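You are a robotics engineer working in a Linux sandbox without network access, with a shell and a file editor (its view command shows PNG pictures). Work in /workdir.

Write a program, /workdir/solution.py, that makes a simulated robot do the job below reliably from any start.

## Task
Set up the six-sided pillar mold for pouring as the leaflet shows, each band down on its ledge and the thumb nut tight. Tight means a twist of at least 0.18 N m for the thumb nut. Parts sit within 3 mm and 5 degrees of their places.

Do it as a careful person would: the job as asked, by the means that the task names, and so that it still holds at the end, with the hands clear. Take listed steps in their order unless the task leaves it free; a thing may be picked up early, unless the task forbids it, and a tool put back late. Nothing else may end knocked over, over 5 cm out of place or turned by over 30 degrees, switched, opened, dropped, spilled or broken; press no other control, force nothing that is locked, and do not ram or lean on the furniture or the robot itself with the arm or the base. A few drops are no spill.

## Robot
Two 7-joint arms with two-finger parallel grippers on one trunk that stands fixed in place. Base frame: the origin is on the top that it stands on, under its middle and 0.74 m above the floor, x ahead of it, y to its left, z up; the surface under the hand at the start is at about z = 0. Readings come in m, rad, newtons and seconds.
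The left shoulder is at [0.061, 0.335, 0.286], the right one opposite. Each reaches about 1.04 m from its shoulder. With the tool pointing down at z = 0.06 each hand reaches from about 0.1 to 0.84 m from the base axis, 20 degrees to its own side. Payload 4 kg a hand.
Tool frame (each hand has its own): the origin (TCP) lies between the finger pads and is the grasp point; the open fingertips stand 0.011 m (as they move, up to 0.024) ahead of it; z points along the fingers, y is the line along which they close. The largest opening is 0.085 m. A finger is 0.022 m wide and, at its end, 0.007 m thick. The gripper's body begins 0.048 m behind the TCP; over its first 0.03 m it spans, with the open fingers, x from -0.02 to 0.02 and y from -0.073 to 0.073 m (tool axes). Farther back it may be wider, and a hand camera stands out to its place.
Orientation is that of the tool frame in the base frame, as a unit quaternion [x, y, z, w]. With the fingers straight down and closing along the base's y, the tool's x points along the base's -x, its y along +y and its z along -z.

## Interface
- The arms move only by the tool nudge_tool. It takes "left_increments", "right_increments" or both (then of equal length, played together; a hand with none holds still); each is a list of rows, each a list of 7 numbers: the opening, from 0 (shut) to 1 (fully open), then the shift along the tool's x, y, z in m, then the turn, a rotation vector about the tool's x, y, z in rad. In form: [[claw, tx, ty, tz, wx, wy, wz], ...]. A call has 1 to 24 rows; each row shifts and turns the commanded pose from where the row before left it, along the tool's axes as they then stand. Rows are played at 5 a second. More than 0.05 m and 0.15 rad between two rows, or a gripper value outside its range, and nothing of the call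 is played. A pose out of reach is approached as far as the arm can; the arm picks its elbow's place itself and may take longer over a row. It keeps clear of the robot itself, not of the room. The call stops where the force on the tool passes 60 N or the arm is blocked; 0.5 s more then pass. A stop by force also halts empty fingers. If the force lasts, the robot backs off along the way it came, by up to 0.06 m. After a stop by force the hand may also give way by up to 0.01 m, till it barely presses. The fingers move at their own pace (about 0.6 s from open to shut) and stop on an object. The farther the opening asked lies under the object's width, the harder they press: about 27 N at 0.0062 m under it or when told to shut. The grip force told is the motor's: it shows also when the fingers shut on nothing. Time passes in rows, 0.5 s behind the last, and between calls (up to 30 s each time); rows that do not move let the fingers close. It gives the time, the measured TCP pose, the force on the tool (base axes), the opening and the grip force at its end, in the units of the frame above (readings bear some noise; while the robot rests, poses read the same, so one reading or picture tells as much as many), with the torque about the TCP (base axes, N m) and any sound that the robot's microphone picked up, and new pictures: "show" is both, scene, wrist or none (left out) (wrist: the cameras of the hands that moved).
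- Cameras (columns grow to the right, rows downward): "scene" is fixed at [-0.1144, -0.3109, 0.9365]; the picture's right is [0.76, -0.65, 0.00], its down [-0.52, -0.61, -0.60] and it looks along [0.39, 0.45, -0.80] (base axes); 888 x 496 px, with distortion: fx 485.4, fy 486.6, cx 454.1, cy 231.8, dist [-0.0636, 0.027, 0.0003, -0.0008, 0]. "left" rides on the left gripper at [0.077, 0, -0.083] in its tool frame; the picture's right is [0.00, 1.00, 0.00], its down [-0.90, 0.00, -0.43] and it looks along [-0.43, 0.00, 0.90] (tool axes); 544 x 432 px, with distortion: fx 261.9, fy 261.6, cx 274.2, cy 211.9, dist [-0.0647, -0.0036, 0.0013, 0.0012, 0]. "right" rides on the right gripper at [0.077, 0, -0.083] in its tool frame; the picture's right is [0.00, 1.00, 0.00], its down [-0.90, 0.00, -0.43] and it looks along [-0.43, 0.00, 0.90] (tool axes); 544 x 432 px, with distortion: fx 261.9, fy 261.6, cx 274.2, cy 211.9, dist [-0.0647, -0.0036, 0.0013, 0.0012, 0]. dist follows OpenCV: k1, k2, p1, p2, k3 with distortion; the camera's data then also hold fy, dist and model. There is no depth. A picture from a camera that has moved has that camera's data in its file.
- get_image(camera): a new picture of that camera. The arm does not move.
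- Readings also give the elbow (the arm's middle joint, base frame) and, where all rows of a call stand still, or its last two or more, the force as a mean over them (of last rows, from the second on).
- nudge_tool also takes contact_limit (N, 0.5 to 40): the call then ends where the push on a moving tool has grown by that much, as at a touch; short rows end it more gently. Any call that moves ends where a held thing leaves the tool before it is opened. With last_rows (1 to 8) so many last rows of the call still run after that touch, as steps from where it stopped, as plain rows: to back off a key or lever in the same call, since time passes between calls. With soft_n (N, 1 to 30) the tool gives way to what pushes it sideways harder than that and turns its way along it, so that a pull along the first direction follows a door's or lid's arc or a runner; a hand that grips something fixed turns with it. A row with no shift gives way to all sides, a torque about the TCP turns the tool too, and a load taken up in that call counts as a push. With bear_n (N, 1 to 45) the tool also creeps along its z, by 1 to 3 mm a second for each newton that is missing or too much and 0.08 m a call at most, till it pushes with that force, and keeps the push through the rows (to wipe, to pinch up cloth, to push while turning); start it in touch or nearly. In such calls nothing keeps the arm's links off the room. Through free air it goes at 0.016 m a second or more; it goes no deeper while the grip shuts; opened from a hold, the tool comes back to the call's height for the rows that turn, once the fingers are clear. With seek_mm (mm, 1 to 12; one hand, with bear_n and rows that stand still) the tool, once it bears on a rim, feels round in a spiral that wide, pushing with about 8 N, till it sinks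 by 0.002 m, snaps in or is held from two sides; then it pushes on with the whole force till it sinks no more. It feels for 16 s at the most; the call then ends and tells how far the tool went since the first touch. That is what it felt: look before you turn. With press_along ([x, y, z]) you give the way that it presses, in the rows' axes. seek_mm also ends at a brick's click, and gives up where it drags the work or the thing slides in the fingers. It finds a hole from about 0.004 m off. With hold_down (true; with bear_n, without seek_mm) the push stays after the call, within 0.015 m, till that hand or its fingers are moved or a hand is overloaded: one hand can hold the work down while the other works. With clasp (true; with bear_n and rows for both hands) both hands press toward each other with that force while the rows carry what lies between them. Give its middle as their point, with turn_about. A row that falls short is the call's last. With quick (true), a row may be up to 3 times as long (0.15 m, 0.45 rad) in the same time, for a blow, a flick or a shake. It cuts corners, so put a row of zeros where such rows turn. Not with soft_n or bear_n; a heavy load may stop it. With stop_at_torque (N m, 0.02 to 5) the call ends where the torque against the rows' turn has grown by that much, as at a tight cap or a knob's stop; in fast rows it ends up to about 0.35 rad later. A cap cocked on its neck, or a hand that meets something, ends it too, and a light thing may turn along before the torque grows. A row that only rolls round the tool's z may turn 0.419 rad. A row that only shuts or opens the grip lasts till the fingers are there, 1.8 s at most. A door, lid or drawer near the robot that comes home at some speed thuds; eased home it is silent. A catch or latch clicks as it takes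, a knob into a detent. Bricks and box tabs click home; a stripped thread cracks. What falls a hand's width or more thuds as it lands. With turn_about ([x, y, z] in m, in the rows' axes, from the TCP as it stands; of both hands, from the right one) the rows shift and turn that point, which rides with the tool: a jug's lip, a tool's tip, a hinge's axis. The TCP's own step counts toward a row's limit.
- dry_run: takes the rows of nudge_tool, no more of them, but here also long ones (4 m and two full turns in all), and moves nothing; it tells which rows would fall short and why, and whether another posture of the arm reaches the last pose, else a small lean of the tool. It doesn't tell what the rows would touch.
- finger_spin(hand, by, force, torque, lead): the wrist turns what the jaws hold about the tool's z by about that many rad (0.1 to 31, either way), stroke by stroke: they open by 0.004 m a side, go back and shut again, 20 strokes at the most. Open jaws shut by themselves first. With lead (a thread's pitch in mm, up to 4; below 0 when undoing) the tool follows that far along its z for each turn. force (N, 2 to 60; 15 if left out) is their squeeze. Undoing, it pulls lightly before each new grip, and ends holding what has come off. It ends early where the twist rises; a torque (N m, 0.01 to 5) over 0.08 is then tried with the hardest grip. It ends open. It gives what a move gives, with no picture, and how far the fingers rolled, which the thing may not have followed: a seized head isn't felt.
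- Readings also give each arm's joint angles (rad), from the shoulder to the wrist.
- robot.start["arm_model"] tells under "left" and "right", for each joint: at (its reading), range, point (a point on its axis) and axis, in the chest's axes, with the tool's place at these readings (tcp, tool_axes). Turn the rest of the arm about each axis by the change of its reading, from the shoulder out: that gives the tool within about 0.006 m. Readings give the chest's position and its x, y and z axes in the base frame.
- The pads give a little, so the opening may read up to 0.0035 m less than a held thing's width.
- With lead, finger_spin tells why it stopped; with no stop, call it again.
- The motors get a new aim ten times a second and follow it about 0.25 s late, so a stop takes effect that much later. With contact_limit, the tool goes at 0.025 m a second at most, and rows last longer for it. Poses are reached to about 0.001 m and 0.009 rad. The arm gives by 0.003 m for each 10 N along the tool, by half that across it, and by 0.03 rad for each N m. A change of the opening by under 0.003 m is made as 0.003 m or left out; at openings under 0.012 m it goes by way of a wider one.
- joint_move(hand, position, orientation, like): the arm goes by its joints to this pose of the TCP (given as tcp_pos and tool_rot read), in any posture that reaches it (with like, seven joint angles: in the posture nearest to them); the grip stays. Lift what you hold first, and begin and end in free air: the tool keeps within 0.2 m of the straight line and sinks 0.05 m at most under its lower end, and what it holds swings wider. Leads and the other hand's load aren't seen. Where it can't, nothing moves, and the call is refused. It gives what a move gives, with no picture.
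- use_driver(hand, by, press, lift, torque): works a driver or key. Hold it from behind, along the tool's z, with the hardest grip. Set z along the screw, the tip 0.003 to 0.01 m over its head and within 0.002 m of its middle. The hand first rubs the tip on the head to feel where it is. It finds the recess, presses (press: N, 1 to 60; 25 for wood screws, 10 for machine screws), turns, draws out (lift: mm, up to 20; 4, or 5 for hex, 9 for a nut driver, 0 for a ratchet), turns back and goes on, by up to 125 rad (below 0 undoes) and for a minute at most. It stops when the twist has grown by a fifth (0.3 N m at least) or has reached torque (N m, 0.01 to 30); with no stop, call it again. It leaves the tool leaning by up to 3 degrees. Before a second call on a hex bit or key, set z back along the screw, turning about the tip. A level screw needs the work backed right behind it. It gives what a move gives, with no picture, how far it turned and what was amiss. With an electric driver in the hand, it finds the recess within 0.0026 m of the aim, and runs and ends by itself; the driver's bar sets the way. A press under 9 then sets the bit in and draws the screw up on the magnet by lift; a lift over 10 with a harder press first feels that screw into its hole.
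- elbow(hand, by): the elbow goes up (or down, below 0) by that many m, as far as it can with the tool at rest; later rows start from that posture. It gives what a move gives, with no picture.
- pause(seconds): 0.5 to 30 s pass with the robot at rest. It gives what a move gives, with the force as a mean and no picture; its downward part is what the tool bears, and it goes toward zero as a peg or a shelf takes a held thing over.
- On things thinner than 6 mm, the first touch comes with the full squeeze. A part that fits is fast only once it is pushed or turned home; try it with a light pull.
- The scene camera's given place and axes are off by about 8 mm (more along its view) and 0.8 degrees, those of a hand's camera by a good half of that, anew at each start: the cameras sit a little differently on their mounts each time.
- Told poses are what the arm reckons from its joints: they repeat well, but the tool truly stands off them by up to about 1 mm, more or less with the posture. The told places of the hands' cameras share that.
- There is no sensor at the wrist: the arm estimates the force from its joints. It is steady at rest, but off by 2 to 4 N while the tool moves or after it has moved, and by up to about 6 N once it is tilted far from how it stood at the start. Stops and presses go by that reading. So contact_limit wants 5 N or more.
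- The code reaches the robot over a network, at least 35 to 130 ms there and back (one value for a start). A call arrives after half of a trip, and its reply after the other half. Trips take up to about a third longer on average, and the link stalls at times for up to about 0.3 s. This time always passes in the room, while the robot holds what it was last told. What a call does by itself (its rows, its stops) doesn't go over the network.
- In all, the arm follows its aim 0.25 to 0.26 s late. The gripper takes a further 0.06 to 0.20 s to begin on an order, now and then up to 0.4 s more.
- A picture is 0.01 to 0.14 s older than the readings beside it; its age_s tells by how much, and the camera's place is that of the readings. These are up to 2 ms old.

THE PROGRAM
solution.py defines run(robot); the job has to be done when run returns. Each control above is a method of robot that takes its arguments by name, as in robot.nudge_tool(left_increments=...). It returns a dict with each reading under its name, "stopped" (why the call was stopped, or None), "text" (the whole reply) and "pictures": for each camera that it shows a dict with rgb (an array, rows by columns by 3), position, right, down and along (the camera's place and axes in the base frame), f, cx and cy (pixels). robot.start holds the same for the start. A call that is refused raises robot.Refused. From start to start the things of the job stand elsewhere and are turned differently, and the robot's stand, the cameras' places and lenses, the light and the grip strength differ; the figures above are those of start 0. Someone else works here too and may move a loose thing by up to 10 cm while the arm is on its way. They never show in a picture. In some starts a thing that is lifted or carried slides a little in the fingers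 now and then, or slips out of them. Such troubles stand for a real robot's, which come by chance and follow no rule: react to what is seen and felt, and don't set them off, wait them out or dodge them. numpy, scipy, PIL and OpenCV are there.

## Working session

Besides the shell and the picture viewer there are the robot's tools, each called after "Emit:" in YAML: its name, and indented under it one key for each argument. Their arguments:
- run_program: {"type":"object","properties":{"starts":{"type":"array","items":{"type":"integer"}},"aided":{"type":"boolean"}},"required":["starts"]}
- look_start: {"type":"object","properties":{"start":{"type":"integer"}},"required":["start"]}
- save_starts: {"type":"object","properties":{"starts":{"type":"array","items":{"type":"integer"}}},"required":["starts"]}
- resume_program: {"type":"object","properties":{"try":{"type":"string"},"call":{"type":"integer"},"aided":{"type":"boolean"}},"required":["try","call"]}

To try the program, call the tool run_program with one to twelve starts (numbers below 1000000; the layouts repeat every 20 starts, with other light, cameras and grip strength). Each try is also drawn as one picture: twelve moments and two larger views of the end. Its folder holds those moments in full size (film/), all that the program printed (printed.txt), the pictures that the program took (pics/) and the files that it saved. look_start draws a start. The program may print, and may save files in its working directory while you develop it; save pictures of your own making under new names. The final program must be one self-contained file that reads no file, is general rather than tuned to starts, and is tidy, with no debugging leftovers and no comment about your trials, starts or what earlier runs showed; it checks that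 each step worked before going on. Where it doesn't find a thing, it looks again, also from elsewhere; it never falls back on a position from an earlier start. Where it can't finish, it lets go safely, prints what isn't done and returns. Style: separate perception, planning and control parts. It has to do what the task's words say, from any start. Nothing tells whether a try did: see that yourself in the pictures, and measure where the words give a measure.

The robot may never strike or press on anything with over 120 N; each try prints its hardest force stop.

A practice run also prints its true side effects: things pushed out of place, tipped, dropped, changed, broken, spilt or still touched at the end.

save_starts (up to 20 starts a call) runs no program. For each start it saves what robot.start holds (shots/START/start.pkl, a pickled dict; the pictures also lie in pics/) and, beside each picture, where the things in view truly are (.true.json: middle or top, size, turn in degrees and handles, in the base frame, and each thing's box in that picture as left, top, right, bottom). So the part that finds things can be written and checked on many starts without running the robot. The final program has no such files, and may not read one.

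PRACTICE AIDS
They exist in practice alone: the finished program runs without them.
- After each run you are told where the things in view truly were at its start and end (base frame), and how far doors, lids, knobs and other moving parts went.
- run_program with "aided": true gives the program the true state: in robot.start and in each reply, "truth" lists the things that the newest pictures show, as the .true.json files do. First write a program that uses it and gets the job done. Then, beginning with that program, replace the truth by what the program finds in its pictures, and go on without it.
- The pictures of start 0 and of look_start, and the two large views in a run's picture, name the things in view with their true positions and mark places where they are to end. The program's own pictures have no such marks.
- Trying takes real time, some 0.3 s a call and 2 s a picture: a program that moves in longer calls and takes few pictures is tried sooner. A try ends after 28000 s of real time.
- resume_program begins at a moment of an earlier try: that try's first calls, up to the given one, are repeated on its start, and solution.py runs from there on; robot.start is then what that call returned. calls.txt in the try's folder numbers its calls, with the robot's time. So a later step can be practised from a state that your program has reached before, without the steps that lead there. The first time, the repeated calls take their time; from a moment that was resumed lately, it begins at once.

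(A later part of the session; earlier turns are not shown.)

View /workdir/view/p0.png

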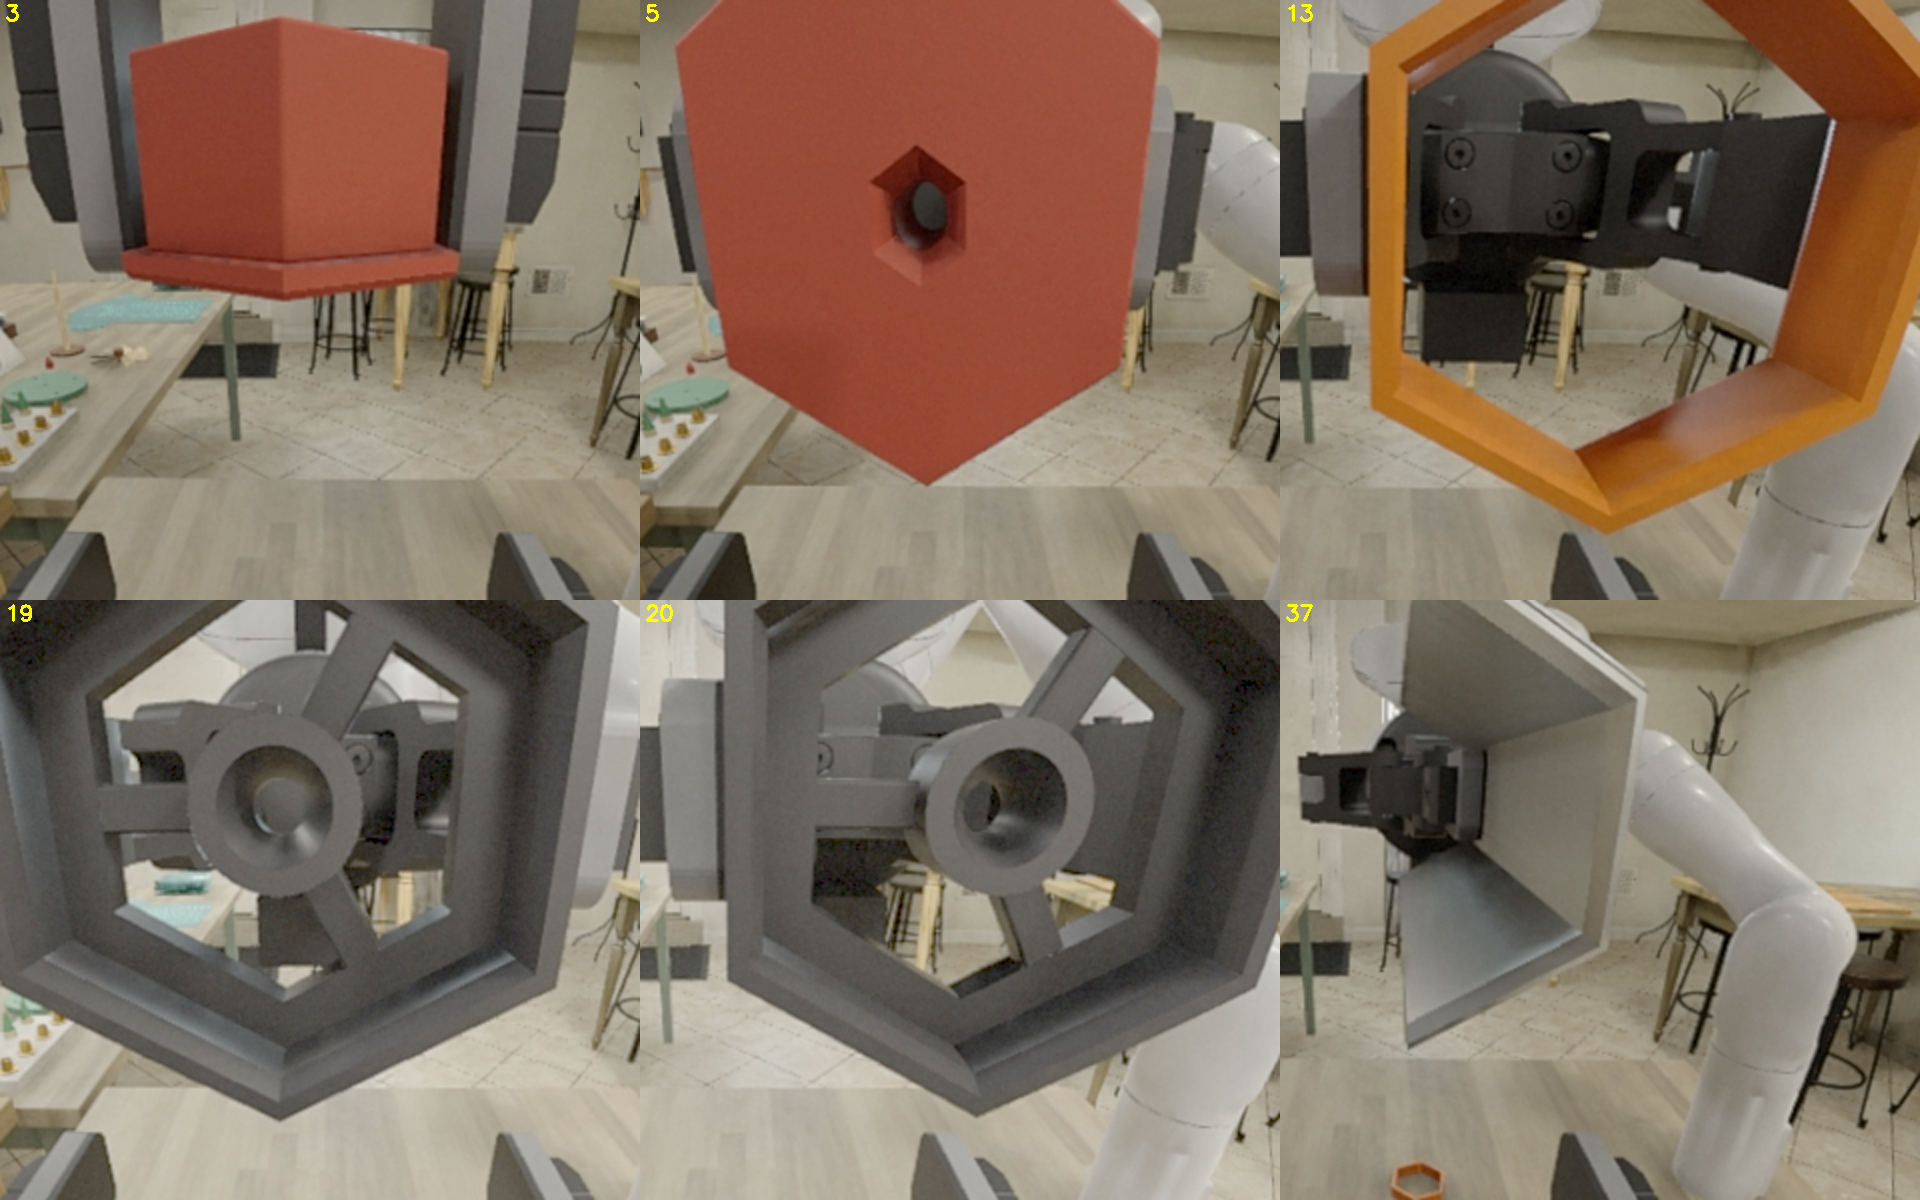

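View /workdir/view/p1.png

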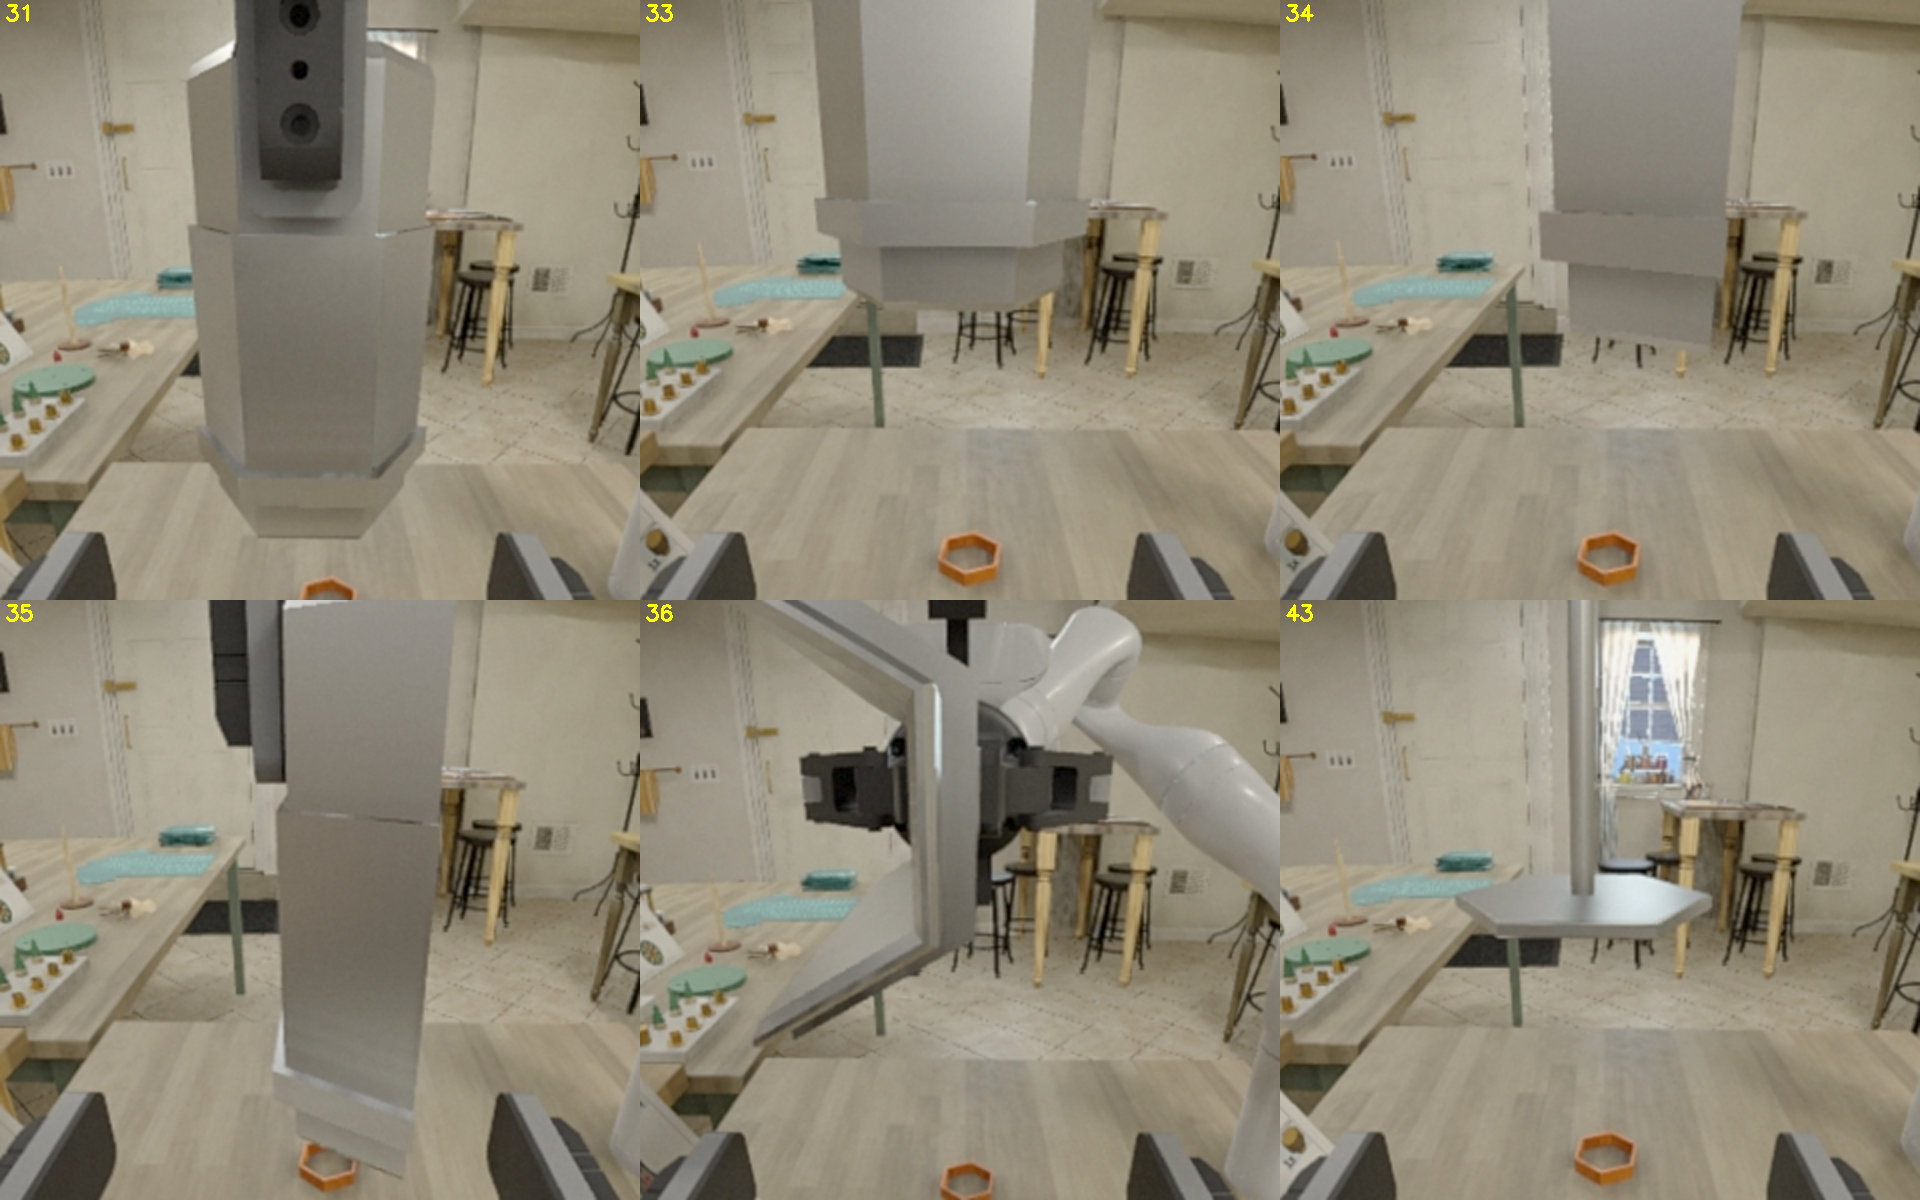

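```bash
cd /workdir; python3 - <<'E'
import pickle,numpy as np,cv2
from scipy.spatial.transform import Rotation as Rot
np.set_printoptions(precision=4,suppress=True,linewidth=200)
ims=[]
for s in range(20):
    st=pickle.load(open(f'shots/{s}/start.pkl','rb'))
    out=[]
    for h in ['left','right']:
        P=st['pictures'][h]; R=Rot.from_quat(st[h+'_tool_rot']).as_matrix(); p=np.array(st[h+'_tcp_pos'])
        Rc=np.array([P['right'],P['down'],P['along']]).T
        out+=[R.T@(P['position']-p),(R.T@Rc)[:,2],(R.T@Rc)[:,0]]
    print(s,*out[:6],P['f'],P['cx'],P['cy'],P['dist'][0],st['pictures']['scene']['f'])
    im=(255*(st['pictures']['right']['rgb'][:,:,::-1]/255.)**0.7).astype(np.uint8)[230:]
    im=im.copy()
    for x in (180,368): cv2.line(im,(x,0),(x,200),(0,255,0),1)
    cv2.line(im,(0,30),(544,30),(0,255,0),1)
    ims.append(im)
cv2.imwrite('view/p0.png',np.vstack([np.hstack(ims[i:i+3]) for i in range(0,12,3)]))
S=pickle.load(open('/workdir/runs/005_start13/shots.pkl','rb'))
for s in S[:12]:
    p,R=s['tcps'][s['hand']]; Rc=np.array([s['right'],s['down'],s['along']]).T
    print(s['hand'],R.T@(s['position']-p),(R.T@Rc)[:,2],(R.T@Rc)[:,0],s['age_s'])
E
```

```text
0 [ 0.0775  0.0001 -0.0842] [-0.4286 -0.0005  0.9035] [-0.0013  1.      0.    ] [ 0.0772  0.0016 -0.0824] [-0.4294 -0.0012  0.9031] [-0.0005  1.      0.0011] 261.9 274.2 211.9 -0.0647 485.4
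1 [ 0.0758  0.     -0.0843] [-0.4291  0.0007  0.9033] [ 0.0014  1.     -0.0001] [ 0.0763 -0.0016 -0.0824] [-0.4296  0.0012  0.9031] [ 0.0015  1.     -0.0005] 261.9 274.2 211.9 -0.0647 657.7
2 [ 0.0771  0.0007 -0.0844] [-0.4297 -0.0014  0.903 ] [-0.0015  1.      0.0009] [ 0.0754  0.0008 -0.0824] [-0.4291 -0.0004  0.9033] [0.0003 1.     0.0006] 261.9 274.2 211.9 -0.0647 502.9
3 [ 0.0761  0.0004 -0.0843] [-0.4306 -0.0009  0.9026] [-0.0003  1.      0.0009] [ 0.0751 -0.0008 -0.0822] [-0.4308 -0.0007  0.9025] [-0.0015  1.     -0.0001] 261.9 274.2 211.9 -0.0647 589.0
4 [ 0.0775 -0.0002 -0.0841] [-0.4291  0.0004  0.9033] [-0.0001  1.     -0.0006] [ 0.0769  0.001  -0.0826] [-0.4283  0.0001  0.9036] [0.0004 1.     0.0001] 261.9 274.2 211.9 -0.0647 562.1
5 [ 0.0772  0.0005 -0.0833] [-0.4291  0.0005  0.9033] [ 0.0008  1.     -0.0002] [ 0.0768  0.0011 -0.0823] [-0.4296  0.0013  0.903 ] [ 0.0018  1.     -0.0005] 261.9 274.2 211.9 -0.0647 553.7
6 [ 0.0773  0.0005 -0.084 ] [-0.4303  0.0003  0.9027] [-0.0002  1.     -0.0005] [ 0.0766  0.0009 -0.0822] [-0.4313  0.001   0.9022] [ 0.0014  1.     -0.0005] 261.9 274.2 211.9 -0.0647 562.3
7 [ 0.0773 -0.0008 -0.0839] [-0.4321  0.0014  0.9018] [ 0.0005  1.     -0.0013] [ 0.0784  0.0008 -0.0824] [-0.4301  0.0013  0.9027] [ 0.0003  1.     -0.0014] 261.9 274.2 211.9 -0.0647 621.7
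8 [ 0.0774 -0.0008 -0.0841] [-0.4298  0.0007  0.9029] [-0.001   1.     -0.0012] [ 0.0786  0.0007 -0.0823] [-0.4294 -0.0005  0.9032] [-0.0014  1.     -0.0001] 261.9 274.2 211.9 -0.0647 657.7
9 [ 0.0773  0.0007 -0.0841] [-0.4293  0.0012  0.9032] [ 0.0014  1.     -0.0007] [ 0.0756  0.0012 -0.0823] [-0.4286  0.0001  0.9036] [0.0015 1.     0.0007] 261.9 274.2 211.9 -0.0647 657.7
10 [ 0.0779 -0.0008 -0.0842] [-0.4309 -0.0004  0.9024] [0.0001 1.     0.0005] [ 0.0783  0.0009 -0.0823] [-0.4299  0.0001  0.9029] [0.0009 1.     0.0003] 261.9 274.2 211.9 -0.0647 476.0
11 [ 0.0773  0.0002 -0.0839] [-0.4308 -0.0001  0.9024] [-0.0002  1.      0.0001] [ 0.0769  0.0015 -0.0827] [-0.4297 -0.0006  0.9029] [0.0002 1.     0.0008] 261.9 274.2 211.9 -0.0647 657.7
12 [ 0.0783 -0.0001 -0.0834] [-0.4311  0.0011  0.9024] [ 0.      1.     -0.0012] [ 0.0775  0.001  -0.0825] [-0.4301  0.0019  0.9028] [ 0.0004  1.     -0.002 ] 261.9 274.2 211.9 -0.0647 501.5
13 [ 0.0767  0.0001 -0.0842] [-0.4285  0.0004  0.9036] [ 0.0001  1.     -0.0004] [ 0.0758 -0.0006 -0.0824] [-0.4291  0.0008  0.9033] [ 0.0007  1.     -0.0005] 261.9 274.2 211.9 -0.0647 581.8
14 [ 0.076   0.0002 -0.0843] [-0.4304 -0.0014  0.9027] [-0.0012  1.      0.001 ] [ 0.0763 -0.0017 -0.0822] [-0.43   -0.0021  0.9028] [-0.0004  1.      0.0021] 261.9 274.2 211.9 -0.0647 578.3
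15 [ 0.0774 -0.0006 -0.0838] [-0.4294 -0.001   0.9031] [-0.      1.      0.0011] [ 0.0782 -0.0005 -0.0821] [-0.4285 -0.0008  0.9036] [0.0001 1.     0.001 ] 261.9 274.2 211.9 -0.0647 561.7
16 [ 0.0765 -0.0007 -0.084 ] [-0.4326 -0.0008  0.9017] [-0.0001  1.      0.0009] [ 0.0778 -0.0013 -0.0827] [-0.4325 -0.0007  0.9016] [0.0006 1.     0.0012] 261.9 274.2 211.9 -0.0647 621.3
17 [ 0.077  -0.001  -0.0843] [-0.4308  0.0007  0.9025] [ 0.0002  1.     -0.0008] [ 0.0785 -0.0008 -0.0822] [-0.4305 -0.0002  0.9027] [-0.0002  1.      0.0001] 261.9 274.2 211.9 -0.0647 657.7
18 [ 0.0765 -0.0009 -0.0843] [-0.4295 -0.0009  0.9031] [-0.0001  1.      0.001 ] [ 0.0783 -0.0007 -0.0822] [-0.4297 -0.0009  0.903 ] [0.0009 1.     0.0015] 261.9 274.2 211.9 -0.0647 657.7
19 [ 0.0771 -0.0007 -0.0839] [-0.4284  0.0006  0.9036] [0.0014 1.     0.    ] [ 0.078   0.0001 -0.0823] [-0.4284 -0.0011  0.9036] [0.0014 1.     0.002 ] 261.9 274.2 211.9 -0.0647 647.7
right [ 0.076   0.0007 -0.0824] [-0.4299  0.      0.9028] [0.0001 1.     0.0001] 0.05
right [ 0.0762  0.0012 -0.0827] [-0.4299 -0.0012  0.9029] [-0.0007  1.      0.001 ] 0.048
right [ 0.0763  0.0009 -0.0827] [-0.4299 -0.0015  0.9029] [-0.0007  1.      0.0013] 0.036
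left [ 0.0778 -0.0002 -0.0837] [-0.4288  0.0013  0.9033] [ 0.0006  1.     -0.0012] 0.043
left [ 0.0777 -0.0005 -0.0835] [-0.4306  0.0015  0.9026] [ 0.0016  1.     -0.0008] 0.026
left [ 0.0776 -0.0003 -0.0833] [-0.4299  0.0006  0.9029] [-0.0002  1.     -0.0008] 0.025
left [ 0.0773 -0.0003 -0.0836] [-0.4296 -0.0003  0.903 ] [-0.0002  1.      0.0001] 0.018
right [ 0.0779  0.001  -0.0825] [-0.4307 -0.0024  0.9025] [-0.0008  1.      0.0023] 0.036
right [ 0.0778  0.0004 -0.0824] [-0.4319  0.0011  0.9019] [ 0.0002  0.9999 -0.0012] 0.034
right [ 0.0778  0.0005 -0.0821] [-0.4323 -0.0004  0.9018] [0.0003 1.     0.0006] 0.032
left [ 0.0775  0.0001 -0.0835] [-0.4289 -0.0029  0.9033] [-0.0015  1.      0.0024] 0.04
left [ 0.0772 -0.0004 -0.0836] [-0.4289 -0.0021  0.9033] [0.0002 1.     0.0023] 0.017
```

View /workdir/view/p0.png

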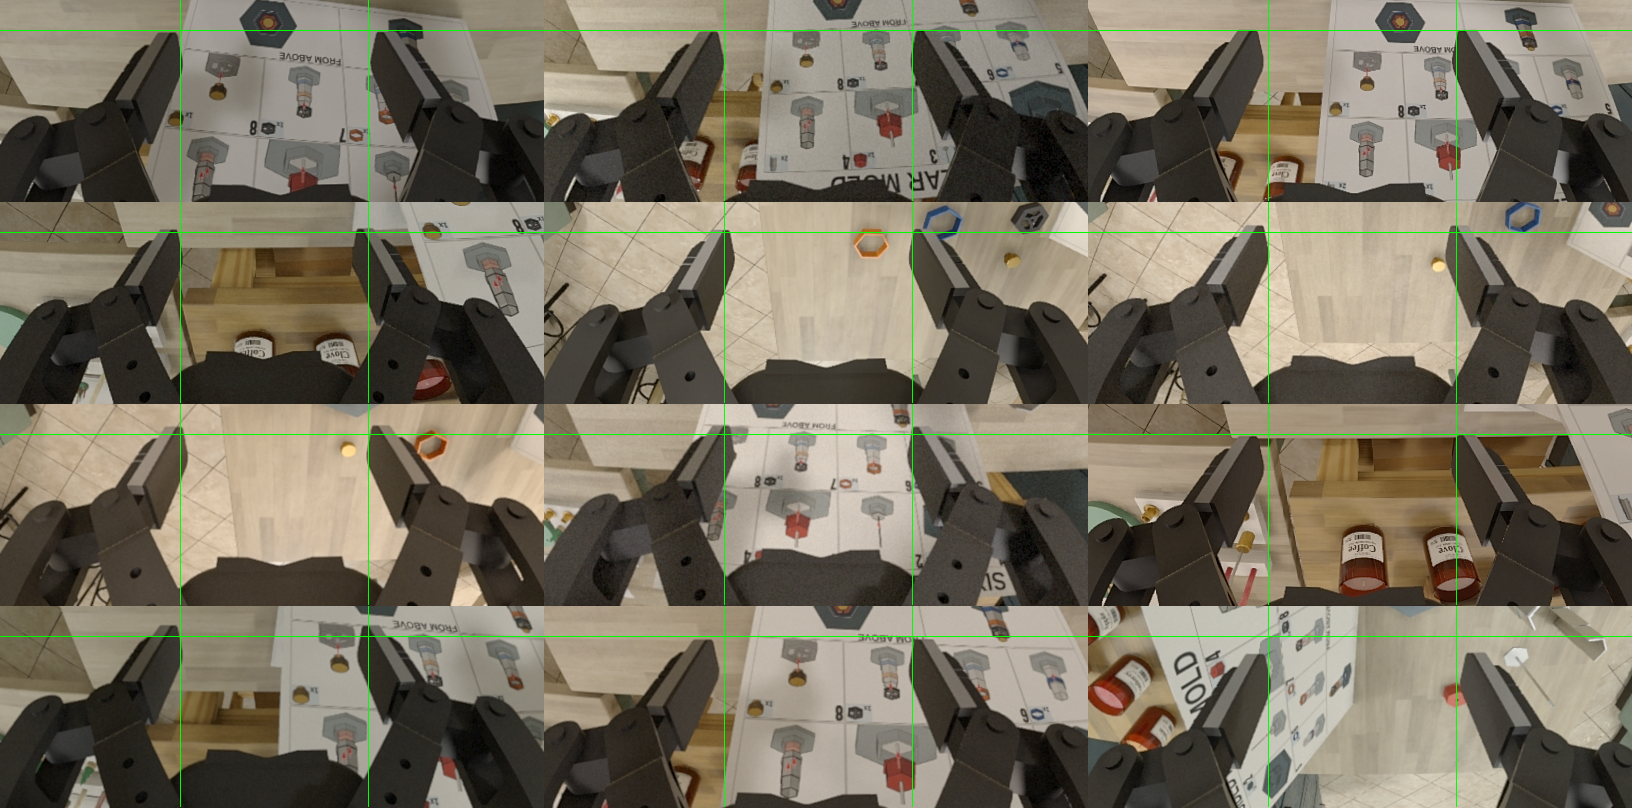

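```bash
mkdir -p /workdir/src; cd /workdir; cat > src/00_head.py <<'E'
"""Assembles the six-sided pillar mold as its leaflet shows.

Order: wick pin into the foot, seal over the pin, both halves, wide band, narrow band,
centering cap, thumb nut. The file has four parts: geometry, perception, planning, control.
All lengths are in metres, all poses 4x4 matrices in the base frame unless named otherwise.
"""
import itertools

import cv2
import numpy as np
from scipy import ndimage
from scipy.spatial.transform import Rotation

E
cat > src/10_geom.py <<'E'
# ======================================================================================
# Geometry
# ======================================================================================

UP = np.array([0.0, 0.0, 1.0])
SIXTH = np.pi / 3
MM = 0.001
DEG = np.pi / 180


def unit(v):
    v = np.asarray(v, float)
    return v / np.maximum(np.linalg.norm(v, axis=-1, keepdims=True), 1e-12)


def wrap(angle, period=2 * np.pi):
    return (angle + period / 2) % period - period / 2


def pose(position=(0, 0, 0), rotvec=(0, 0, 0)):
    T = np.eye(4)
    T[:3, :3] = cv2.Rodrigues(np.asarray(rotvec, float))[0]
    T[:3, 3] = position
    return T


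def shift(x=0.0, y=0.0, z=0.0):
    return pose((x, y, z))


def turn(yaw):
    return pose(rotvec=(0, 0, yaw))


def inverse(T):
    inv = np.eye(4)
    inv[:3, :3] = T[:3, :3].T
    inv[:3, 3] = -T[:3, :3].T @ T[:3, 3]
    return inv


def apply(T, points):
    return np.asarray(points) @ T[:3, :3].T + T[:3, 3]


def rotvec_of(R):
    return Rotation.from_matrix(R[:3, :3]).as_rotvec()


def yaw_of(T):
    return np.arctan2(T[1, 0] - T[0, 1], T[0, 0] + T[1, 1])


def lean_of(T):
    return np.arccos(np.clip(T[2, 2], -1, 1))


def gap(A, B):
    """Distance and angle between two poses."""
    return np.linalg.norm(A[:3, 3] - B[:3, 3]), np.linalg.norm(rotvec_of(A[:3, :3].T @ B[:3, :3]))


def blend(A, B, t):
    T = A @ pose(rotvec=t * rotvec_of(A[:3, :3].T @ B[:3, :3]))
    T[:3, 3] = (1 - t) * A[:3, 3] + t * B[:3, 3]
    return T


class Solid:
    """A faceted shape: triangles that hide things, and edges that show in pictures.

    An edge is a row of (start, end, normal of one face, normal of the other). Sharp edges
    show whenever one of their faces does; smooth ones only as outline.
    """

    def __init__(self, triangles=(), edges=(), smooth=()):
        self.triangles = np.reshape(triangles, (-1, 3, 3))
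        self.edges = np.reshape(edges, (-1, 4, 3))
        self.smooth = np.asarray(smooth, bool)

    def __add__(self, other):
        return Solid(np.concatenate([self.triangles, other.triangles]),
                     np.concatenate([self.edges, other.edges]),
                     np.concatenate([self.smooth, other.smooth]))

    def moved(self, T):
        edges = np.concatenate([apply(T, self.edges[:, :2]), self.edges[:, 2:] @ T[:3, :3].T], 1)
        return Solid(apply(T, self.triangles), edges, self.smooth)

    def plain(self):
        """The same shape as a mere occluder."""
        return Solid(self.triangles)


def loft(profile_mm, sides=6, count=None):
    """Sweeps a closed (apothem, height) profile round z, clockwise seen with the axis at left."""
    profile = np.array(profile_mm, float) * MM
    count = count or sides
    angles = 2 * np.pi / sides * np.arange(count + 1)
    stretch = 1 / np.cos(np.pi / sides) if sides <= 8 else 1.0
    ring = [np.stack([r * stretch * np.cos(angles), r * stretch * np.sin(angles), np.full(count + 1, z)], 1)
            for r, z in profile]

    def normal(i, k):
        dr, dz = profile[(i + 1) % len(profile)] - profile[i % len(profile)]
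        a = 2 * np.pi / sides * (k + 0.5)
        return unit([-dz * np.cos(a), -dz * np.sin(a), dr])

    triangles, edges, smooth = [], [], []
    for i, (r, z) in enumerate(profile):
        j = (i + 1) % len(profile)
        if r == 0 and profile[j, 0] == 0:
            continue
        for k in range(count):
            if r > 0:
                triangles.append([ring[i][k], ring[j][k], ring[i][k + 1]])
                edges.append([ring[i][k], ring[i][k + 1], normal(i - 1, k), normal(i, k)])
                smooth.append(False)
            if profile[j, 0] > 0:
                triangles.append([ring[j][k], ring[j][k + 1], ring[i][k + 1]])
        for k in range(count + (count < sides)):
            faces = [normal(i, k - 1), normal(i, k)]
            if count < sides and k in (0, count):
                faces[k > 0] = np.array([0.0, -1.0, 0.0])
            elif z == profile[j, 1]:
                continue
            edges.append([ring[i][k], ring[j][k], *faces])
            smooth.append(sides > 8)
    return Solid(triangles, edges, smooth)


def box(low, high):
    low, high = np.array(low, float), np.array(high, float)
    cube = loft([(0, 500), (500, 500), (500, -500), (0, -500)], 4).moved(turn(np.pi / 4))
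    cube.triangles = cube.triangles * (high - low) + (high + low) / 2
    cube.edges[:, :2] = cube.edges[:, :2] * (high - low) + (high + low) / 2
    return cube

E
cat > dev/vis0.py <<'E'
import sys; sys.path.insert(0,'/workdir/dev')
exec(open('/workdir/src/00_head.py').read()); exec(open('/workdir/src/10_geom.py').read())
import pickle
np.set_printoptions(precision=3,suppress=True,linewidth=200)
MOUNT=np.eye(4); a=np.arctan2(0.43,0.9028)
MOUNT[:3,:3]=np.array([[0,1,0],[-np.cos(a),0,-np.sin(a)],[-np.sin(a),0,np.cos(a)]]).T; MOUNT[:3,3]=[0.077,0,-0.083]
class View:
    def __init__(s,p):
        s.raw=p
        s.img=p['rgb'].astype(np.float32)
        s.told=np.eye(4); s.told[:3,:3]=Rotation.from_matrix(np.array([p['right'],p['down'],p['along']]).T).as_matrix(); s.told[:3,3]=p['position']
        s.K=np.array([p['f'],p['fy'],p['cx'],p['cy'],*p['dist'][:4]])
    def project(s,X,K=None):
        fx,fy,cx,cy,k1,k2,p1,p2=s.K if K is None else K
        z=np.maximum(X[...,2],1e-3); x=X[...,0]/z; y=X[...,1]/z; r2=np.minimum(x*x+y*y,3.0); k=1+k1*r2+k2*r2*r2
        return np.stack([fx*(x*k+2*p1*x*y+p2*(r2+2*x*x))+cx,fy*(y*k+p1*(r2+2*y*y)+2*p2*x*y)+cy],-1)
def hidden(X,tris):
    if len(tris)==0 or len(X)==0: return np.zeros(len(X),bool)
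    a,b,c=tris[:,0],tris[:,1],tris[:,2]
    n=np.cross(b-a,c-a); d=(n*a).sum(1); f=d<0
    a,b,c,n,d=a[f],b[f],c[f],n[f],d[f]
    ins=(X@np.cross(a,b).T<=0)&(X@np.cross(b,c).T<=0)&(X@np.cross(c,a).T<=0)
    with np.errstate(all='ignore'): t=d/(X@n.T)
    return (ins&(t>0)&(t<1-0.0004/np.linalg.norm(X,axis=1)[:,None])).any(1)
def samples(solid,T,view,occ=None,spacing=4):
    S=solid.moved(T); e=S.edges
    f1=(e[:,2]*e[:,0]).sum(1)<0; f2=(e[:,3]*e[:,0]).sum(1)<0
    ok=np.where(S.smooth,f1^f2,f1|f2)&(e[:,0,2]>0.02)&(e[:,1,2]>0.02)
    L=np.linalg.norm(view.project(e[:,0])-view.project(e[:,1]),axis=1)
    n=np.where(ok&(L>0.7),np.clip(np.round(L/spacing),1,40),0).astype(int)
    idx=np.repeat(np.arange(len(e)),n); t=np.concatenate([(np.arange(k)+0.5)/k for k in n if k]+[[]])
    X=e[idx,0]+t[:,None]*(e[idx,1]-e[idx,0])
    tris=S.triangles if occ is None else np.concatenate([S.triangles,occ])
    u=view.project(X); h,w=view.img.shape[:2]
    k=~hidden(X,tris)&(u[:,0]>4)&(u[:,0]<w-5)&(u[:,1]>4)&(u[:,1]<h-5)
    return idx[k],t[k]
def pts(solid,idx,t):
    e=solid.edges; return e[idx,0]+t[:,None]*(e[idx,1]-e[idx,0])
def match(view,X,D,radius,K=None):
    u=view.project(X,K); tg=unit(view.project(X+D*1e-4,K)-u); n=np.stack([-tg[:,1],tg[:,0]],1)
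    s=np.arange(-radius-1,radius+1.01,0.5)
    P=0
    for o in (-1.5,-0.5,0.5,1.5):
        m=(u[:,None]+s[None,:,None]*n[:,None]+o*tg[:,None]).astype(np.float32)
        P=P+cv2.remap(view.img,m[...,0],m[...,1],cv2.INTER_CUBIC,borderMode=cv2.BORDER_REPLICATE)/4
    g=np.linalg.norm(P[:,2:]-P[:,:-2],axis=2); s=s[1:-1]
    pk=(g[:,1:-1]>=g[:,2:])&(g[:,1:-1]>g[:,:-2])
    sc=pk*np.sqrt(g[:,1:-1])*np.exp(-0.5*(s[1:-1]/(0.6*radius))**2)
    j=sc.argmax(1)+1; r=np.arange(len(X))
    a,b,c=g[r,j-1],g[r,j],g[r,j+1]
    off=s[j]+0.5*0.5*(a-c)/np.minimum(a-2*b+c,-1e-6)
    w=np.where(sc.max(1)>0,b*b/(b*b+10.**2),0)
    return u+np.clip(off,-radius,radius)[:,None]*n,n,w
def draw(view,solid,T,scale=3,gam=0.7,im=None,col=(0,255,0),occ=None):
    if im is None: im=cv2.resize((255*(view.img[:,:,::-1]/255.)**gam).astype(np.uint8),None,fx=scale,fy=scale,interpolation=cv2.INTER_CUBIC)
    idx,t=samples(solid,T,view,occ,3); u=view.project(apply(T,pts(solid,idx,t)))
    for p in u: cv2.circle(im,tuple(int(v) for v in ((p+0.5)*scale-0.5)*16),10,col,-1,cv2.LINE_AA,4)
    return im,u
def crop(im,u,scale,size=600):
    c=((u.min(0)+u.max(0))/2*scale).astype(int); h=max(int((u.max(0)-u.min(0)).max()*scale/2+20),80)
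    o=cv2.getRectSubPix(im,(2*h,2*h),(float(c[0]),float(c[1]))); return cv2.resize(o,(size,size),interpolation=cv2.INTER_AREA if 2*h>size else cv2.INTER_CUBIC)
def sheet(ims,n,path):
    ims=list(ims)
    while len(ims)%n: ims.append(ims[0]*0)
    cv2.imwrite(path,np.vstack([np.hstack(ims[i:i+n]) for i in range(0,len(ims),n)]))
def fit(P,sig,obs,radii=(6,4,3,2,2,1.5,1.5),verbose=True):
    """P: dict name->array, obs: list of (view, fn(P)->(solid,T), names)"""
    P0={k:np.array(v,float) for k,v in P.items()}; P={k:v.copy() for k,v in P0.items()}
    keys=list(P); ofs=dict(zip(keys,np.cumsum([0]+[len(P[k]) for k in keys]))); N=sum(len(v) for v in P.values())
    S=np.concatenate([np.broadcast_to(sig[k],len(P[k])) for k in keys])
    for rad in radii:
        H=np.diag(1/S**2); g=-np.concatenate([P[k]-P0[k] for k in keys])/S**2; rs=[]
        for view,fn,names in obs:
            solid,T=fn(P); idx,t=samples(solid,T,view)
            if len(idx)<5: rs.append(0); continue
            X=apply(T,pts(solid,idx,t)); D=unit(solid.edges[idx,1]-solid.edges[idx,0])@T[:3,:3].T
            K=view.K+P['K'] if 'K' in P else view.K
            q,n,w=match(view,X,D,rad,K); r=((q-view.project(X,K))*n).sum(1)
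            J=np.zeros((len(X),N))
            for k in names:
                for i in range(len(P[k])):
                    e=min(S[ofs[k]+i],1)*1e-2
                    if S[ofs[k]+i]<2e-7: continue
                    Q=dict(P); Q[k]=P[k].copy(); Q[k][i]+=e; s2,T2=fn(Q)
                    J[:,ofs[k]+i]=((view.project(apply(T2,pts(s2,idx,t)),view.K+Q['K'] if 'K' in Q else K)-view.project(X,K))*n).sum(1)/e
            w=w/(1+(r/(0.3*rad))**2)**2/0.5**2
            H+=J.T@(J*w[:,None]); g+=J.T@(w*r); rs.append(np.sqrt((w*r*r).sum()/w.sum()))
        d=np.linalg.solve(H,g)
        for k in keys: P[k]+=d[ofs[k]:ofs[k]+len(P[k])]
    sd=np.sqrt(np.diag(np.linalg.inv(H)))
    if verbose: print('rms',np.array(rs))
    return P,{k:sd[ofs[k]:ofs[k]+len(P[k])] for k in keys}
def tw(v): return pose(np.array(v[:3])*MM,np.array(v[3:])*DEG)
E
cat > dev/shapes0.py <<'E'
from functools import lru_cache
def foot(d):
    fl,ai,zc,ac,ao,zb,A,H=d
    return loft([(0,fl),(ai,fl),(ai,zc),(ac,H),(ao,H),(ao,zb),(A,zb),(A,0),(0,0)])
def seal(d):
    a,zf,A,H,rh=d
    return loft([(0,H),(a,H),(a,zf),(A,zf),(A,0),(0,0)])+Solid((),*(lambda s:(s.edges,s.smooth))(loft([(rh,H-1),(rh,H+0.01),(rh+.01,H+0.01),(rh+.01,H-1)],24)))
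def half(d):
    ai,a0,zc,a1,z1,z1b,a2,z2,z2b,a3,z3,a4,H=d
    return loft([(ai,H),(a0,H),(a1,zc),(a1,z1),(a2,z1b),(a2,z2),(a3,z2b),(a3,z3),(a4,z3),(a4,0),(ai,0)],6,3)
def band(d):
    ai,ao,H,zc,ac=d
    return loft([(ai,H),(ao,H),(ao,0),(ac,0),(ai,zc)])
def pin(d):
    A,zp,r,H,zc,r0=d
    return loft([(0,zp),(A,zp),(A,0),(0,0)])+loft([(0,H),(r0,H),(r,zc),(r,zp),(0,zp)],24)
def cap(d):
    ai,ao,H,zt,a1,zc,a2,rh,ro,zh,rf=d
    return loft([(ai,H),(ao,H),(ao,0),(a2,0),(a1,zc),(a1,zt),(ai,zt)])+loft([(rh,H),(ro,H),(ro,zh),(rf,zh),(rh,zt)],24)
def nut(d):
    R,H,z1,r,c=d
    return loft([(0,H),(R-c,H),(R,H-c),(R,z1),(r,z1),(r,0),(0,0)],24)
D0=dict(foot=[12,24.5,27,27,32,12,62,30],seal=[20.5,3,23.7,24,3],half=[20.8,21.8,107,23.8,74,72,25.5,22,21,28.5,14,23.8,110],
 narrow=[24.3,27.5,16,2,26],wide=[26.3,29.5,16,2,28],pin=[23.7,3,2.5,128,126,1.5],cap=[18,28,15,11,24,3,26,2.8,7.5,1,5],nut=[14,20,8,8,1])
FN=dict(foot=foot,seal=seal,half=half,narrow=band,wide=band,pin=pin,cap=cap,nut=nut)
@lru_cache(2000)
def _mk(n,d): return FN[n](d)
def mk(n,d): return _mk(n,tuple(d))
E
cat > dev/dims1.py <<'E'
exec(open('/workdir/dev/vis0.py').read()); exec(open('/workdir/dev/shapes0.py').read())
S=pickle.load(open('/workdir/runs/003_start5/shots.pkl','rb'))
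V=[View(s) for s in S]
T0=dict(foot=(0.176,-0.157,30),pin=(0.453,-0.04,71),seal=(0.343,0.035,-110),half=(0.438,-0.186,-19),wide=(0.675,0.06,132),narrow=(0.558,0.03,-21),cap=(0.558,-0.123,50),nut=(0.784,-0.09,16))
T0={k:shift(x,y)@turn(a*DEG)@(shift(0,-0.0142) if k=='half' else np.eye(4)) for k,(x,y,a) in T0.items()}
P={'m':np.zeros(6)}; sig={'m':[4,4,4,.5,.5,.5]}
obs=[]
for k in T0:
    P[k]=np.zeros(6); sig[k]=[.5,.5,1e-7,1e-7,1e-7,.5]; P['d'+k]=D0[k]; sig['d'+k]=1e-7
for i,s in enumerate(S):
    k=s['tag']; P[i]=np.zeros(6); sig[i]=[.3,.3,.3,.05,.05,.05]
    obs.append((V[i],(lambda P,k=k,i=i:(mk(k,P['d'+k]),inverse(V[i].told@tw(P['m'])@tw(P[i]))@T0[k]@tw(P[k]))),['m',k,'d'+k,i]))
P,sd=fit(P,sig,[o for o,s in zip(obs,S) if s['tag'] in('seal','narrow','wide','foot')],radii=(14,12,10,8,6,4,3))
print(P['m'])
for k in T0: sig['d'+k]=1.0
P,sd=fit(P,sig,obs,radii=(4,4,3,3,2.5,2,2,2,1.5,1.5,1.5))
for k in P:
    if isinstance(k,str): print(k,P[k],sd[k] if k[0]=='d' else '')
print(np.array([P[i] for i in range(len(S))]).std(0))
ims=[]
for i in [0,2,8,10,11,13,15,18,22,21,24,7]:
    v,fn,_=obs[i]; s,T=fn(P); im,u=draw(v,s,T,4); ims.append(crop(im,u,4,480))
sheet(ims,4,'/workdir/view/p0.png')
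E
time python3 dev/dims1.py
```

```text
rms [0.523 0.475 0.466 0.293 0.296 0.285 0.335 0.635 0.329 0.432]
[ 0.918  2.05  -4.698 -0.479  0.342  0.076]
rms [0.152 0.164 0.16  0.143 0.253 0.234 0.227 0.217 0.16  0.153 0.185 0.189 0.226 0.174 0.173 0.137 0.175 0.165 0.135 0.176 0.13  0.234 0.137 0.24  0.147]
m [ 1.553  1.753 -4.274 -0.394  0.163 -0.04 ] 
foot [ 0.797  0.745  0.     0.     0.    -0.322] 
dfoot [13.448 24.311 25.966 26.396 31.106 12.    61.928 28.994] [0.485 0.097 0.436 0.106 0.124 0.482 0.246 0.425]
pin [ 0.892 -0.109  0.     0.     0.     0.096] 
dpin [ 23.389   1.195   2.441 127.301 125.139   1.7  ] [0.083 0.395 0.045 0.311 0.382 0.105]
seal [-0.866 -0.074  0.     0.     0.     0.258] 
dseal [20.595  2.033 23.845 22.854  2.972] [0.062 0.111 0.075 0.12  0.027]
half [-0.528  0.655  0.     0.     0.    -0.151] 
dhalf [ 21.2    21.179 105.64   23.39   74.37   75.077  26.089  20.982  21.083  28.643  12.86   23.579 109.348] [0.055 0.057 0.187 0.059 0.171 0.167 0.063 0.191 0.211 0.09  0.225 0.14  0.19 ]
wide [-0.414 -0.498  0.     0.     0.    -0.277] 
dwide [26.97  29.434 15.783  0.077 28.   ] [0.07  0.077 0.119 0.144 1.   ]
narrow [0.291 1.474 0.    0.    0.    0.02 ] 
dnarrow [25.19  27.67  15.93  -0.168 26.   ] [0.071 0.077 0.122 0.155 1.   ]
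cap [0.98  0.394 0.    0.    0.    0.006] 
dcap [18.865 27.911 14.839  8.639 23.308  2.312 25.604  2.764  8.545  0.783  5.   ] [0.067 0.096 0.118 0.234 0.711 0.715 0.175 0.052 0.069 0.742 1.   ]
nut [0.28  1.033 0.    0.    0.    0.029] 
dnut [13.927 19.573  8.617  8.249  1.017] [0.074 0.308 0.343 0.289 0.05 ]
[0.275 0.398 0.347 0.045 0.02  0.015]
real	0m6.292s
user	0m9.834s
sys	0m0.403s
```

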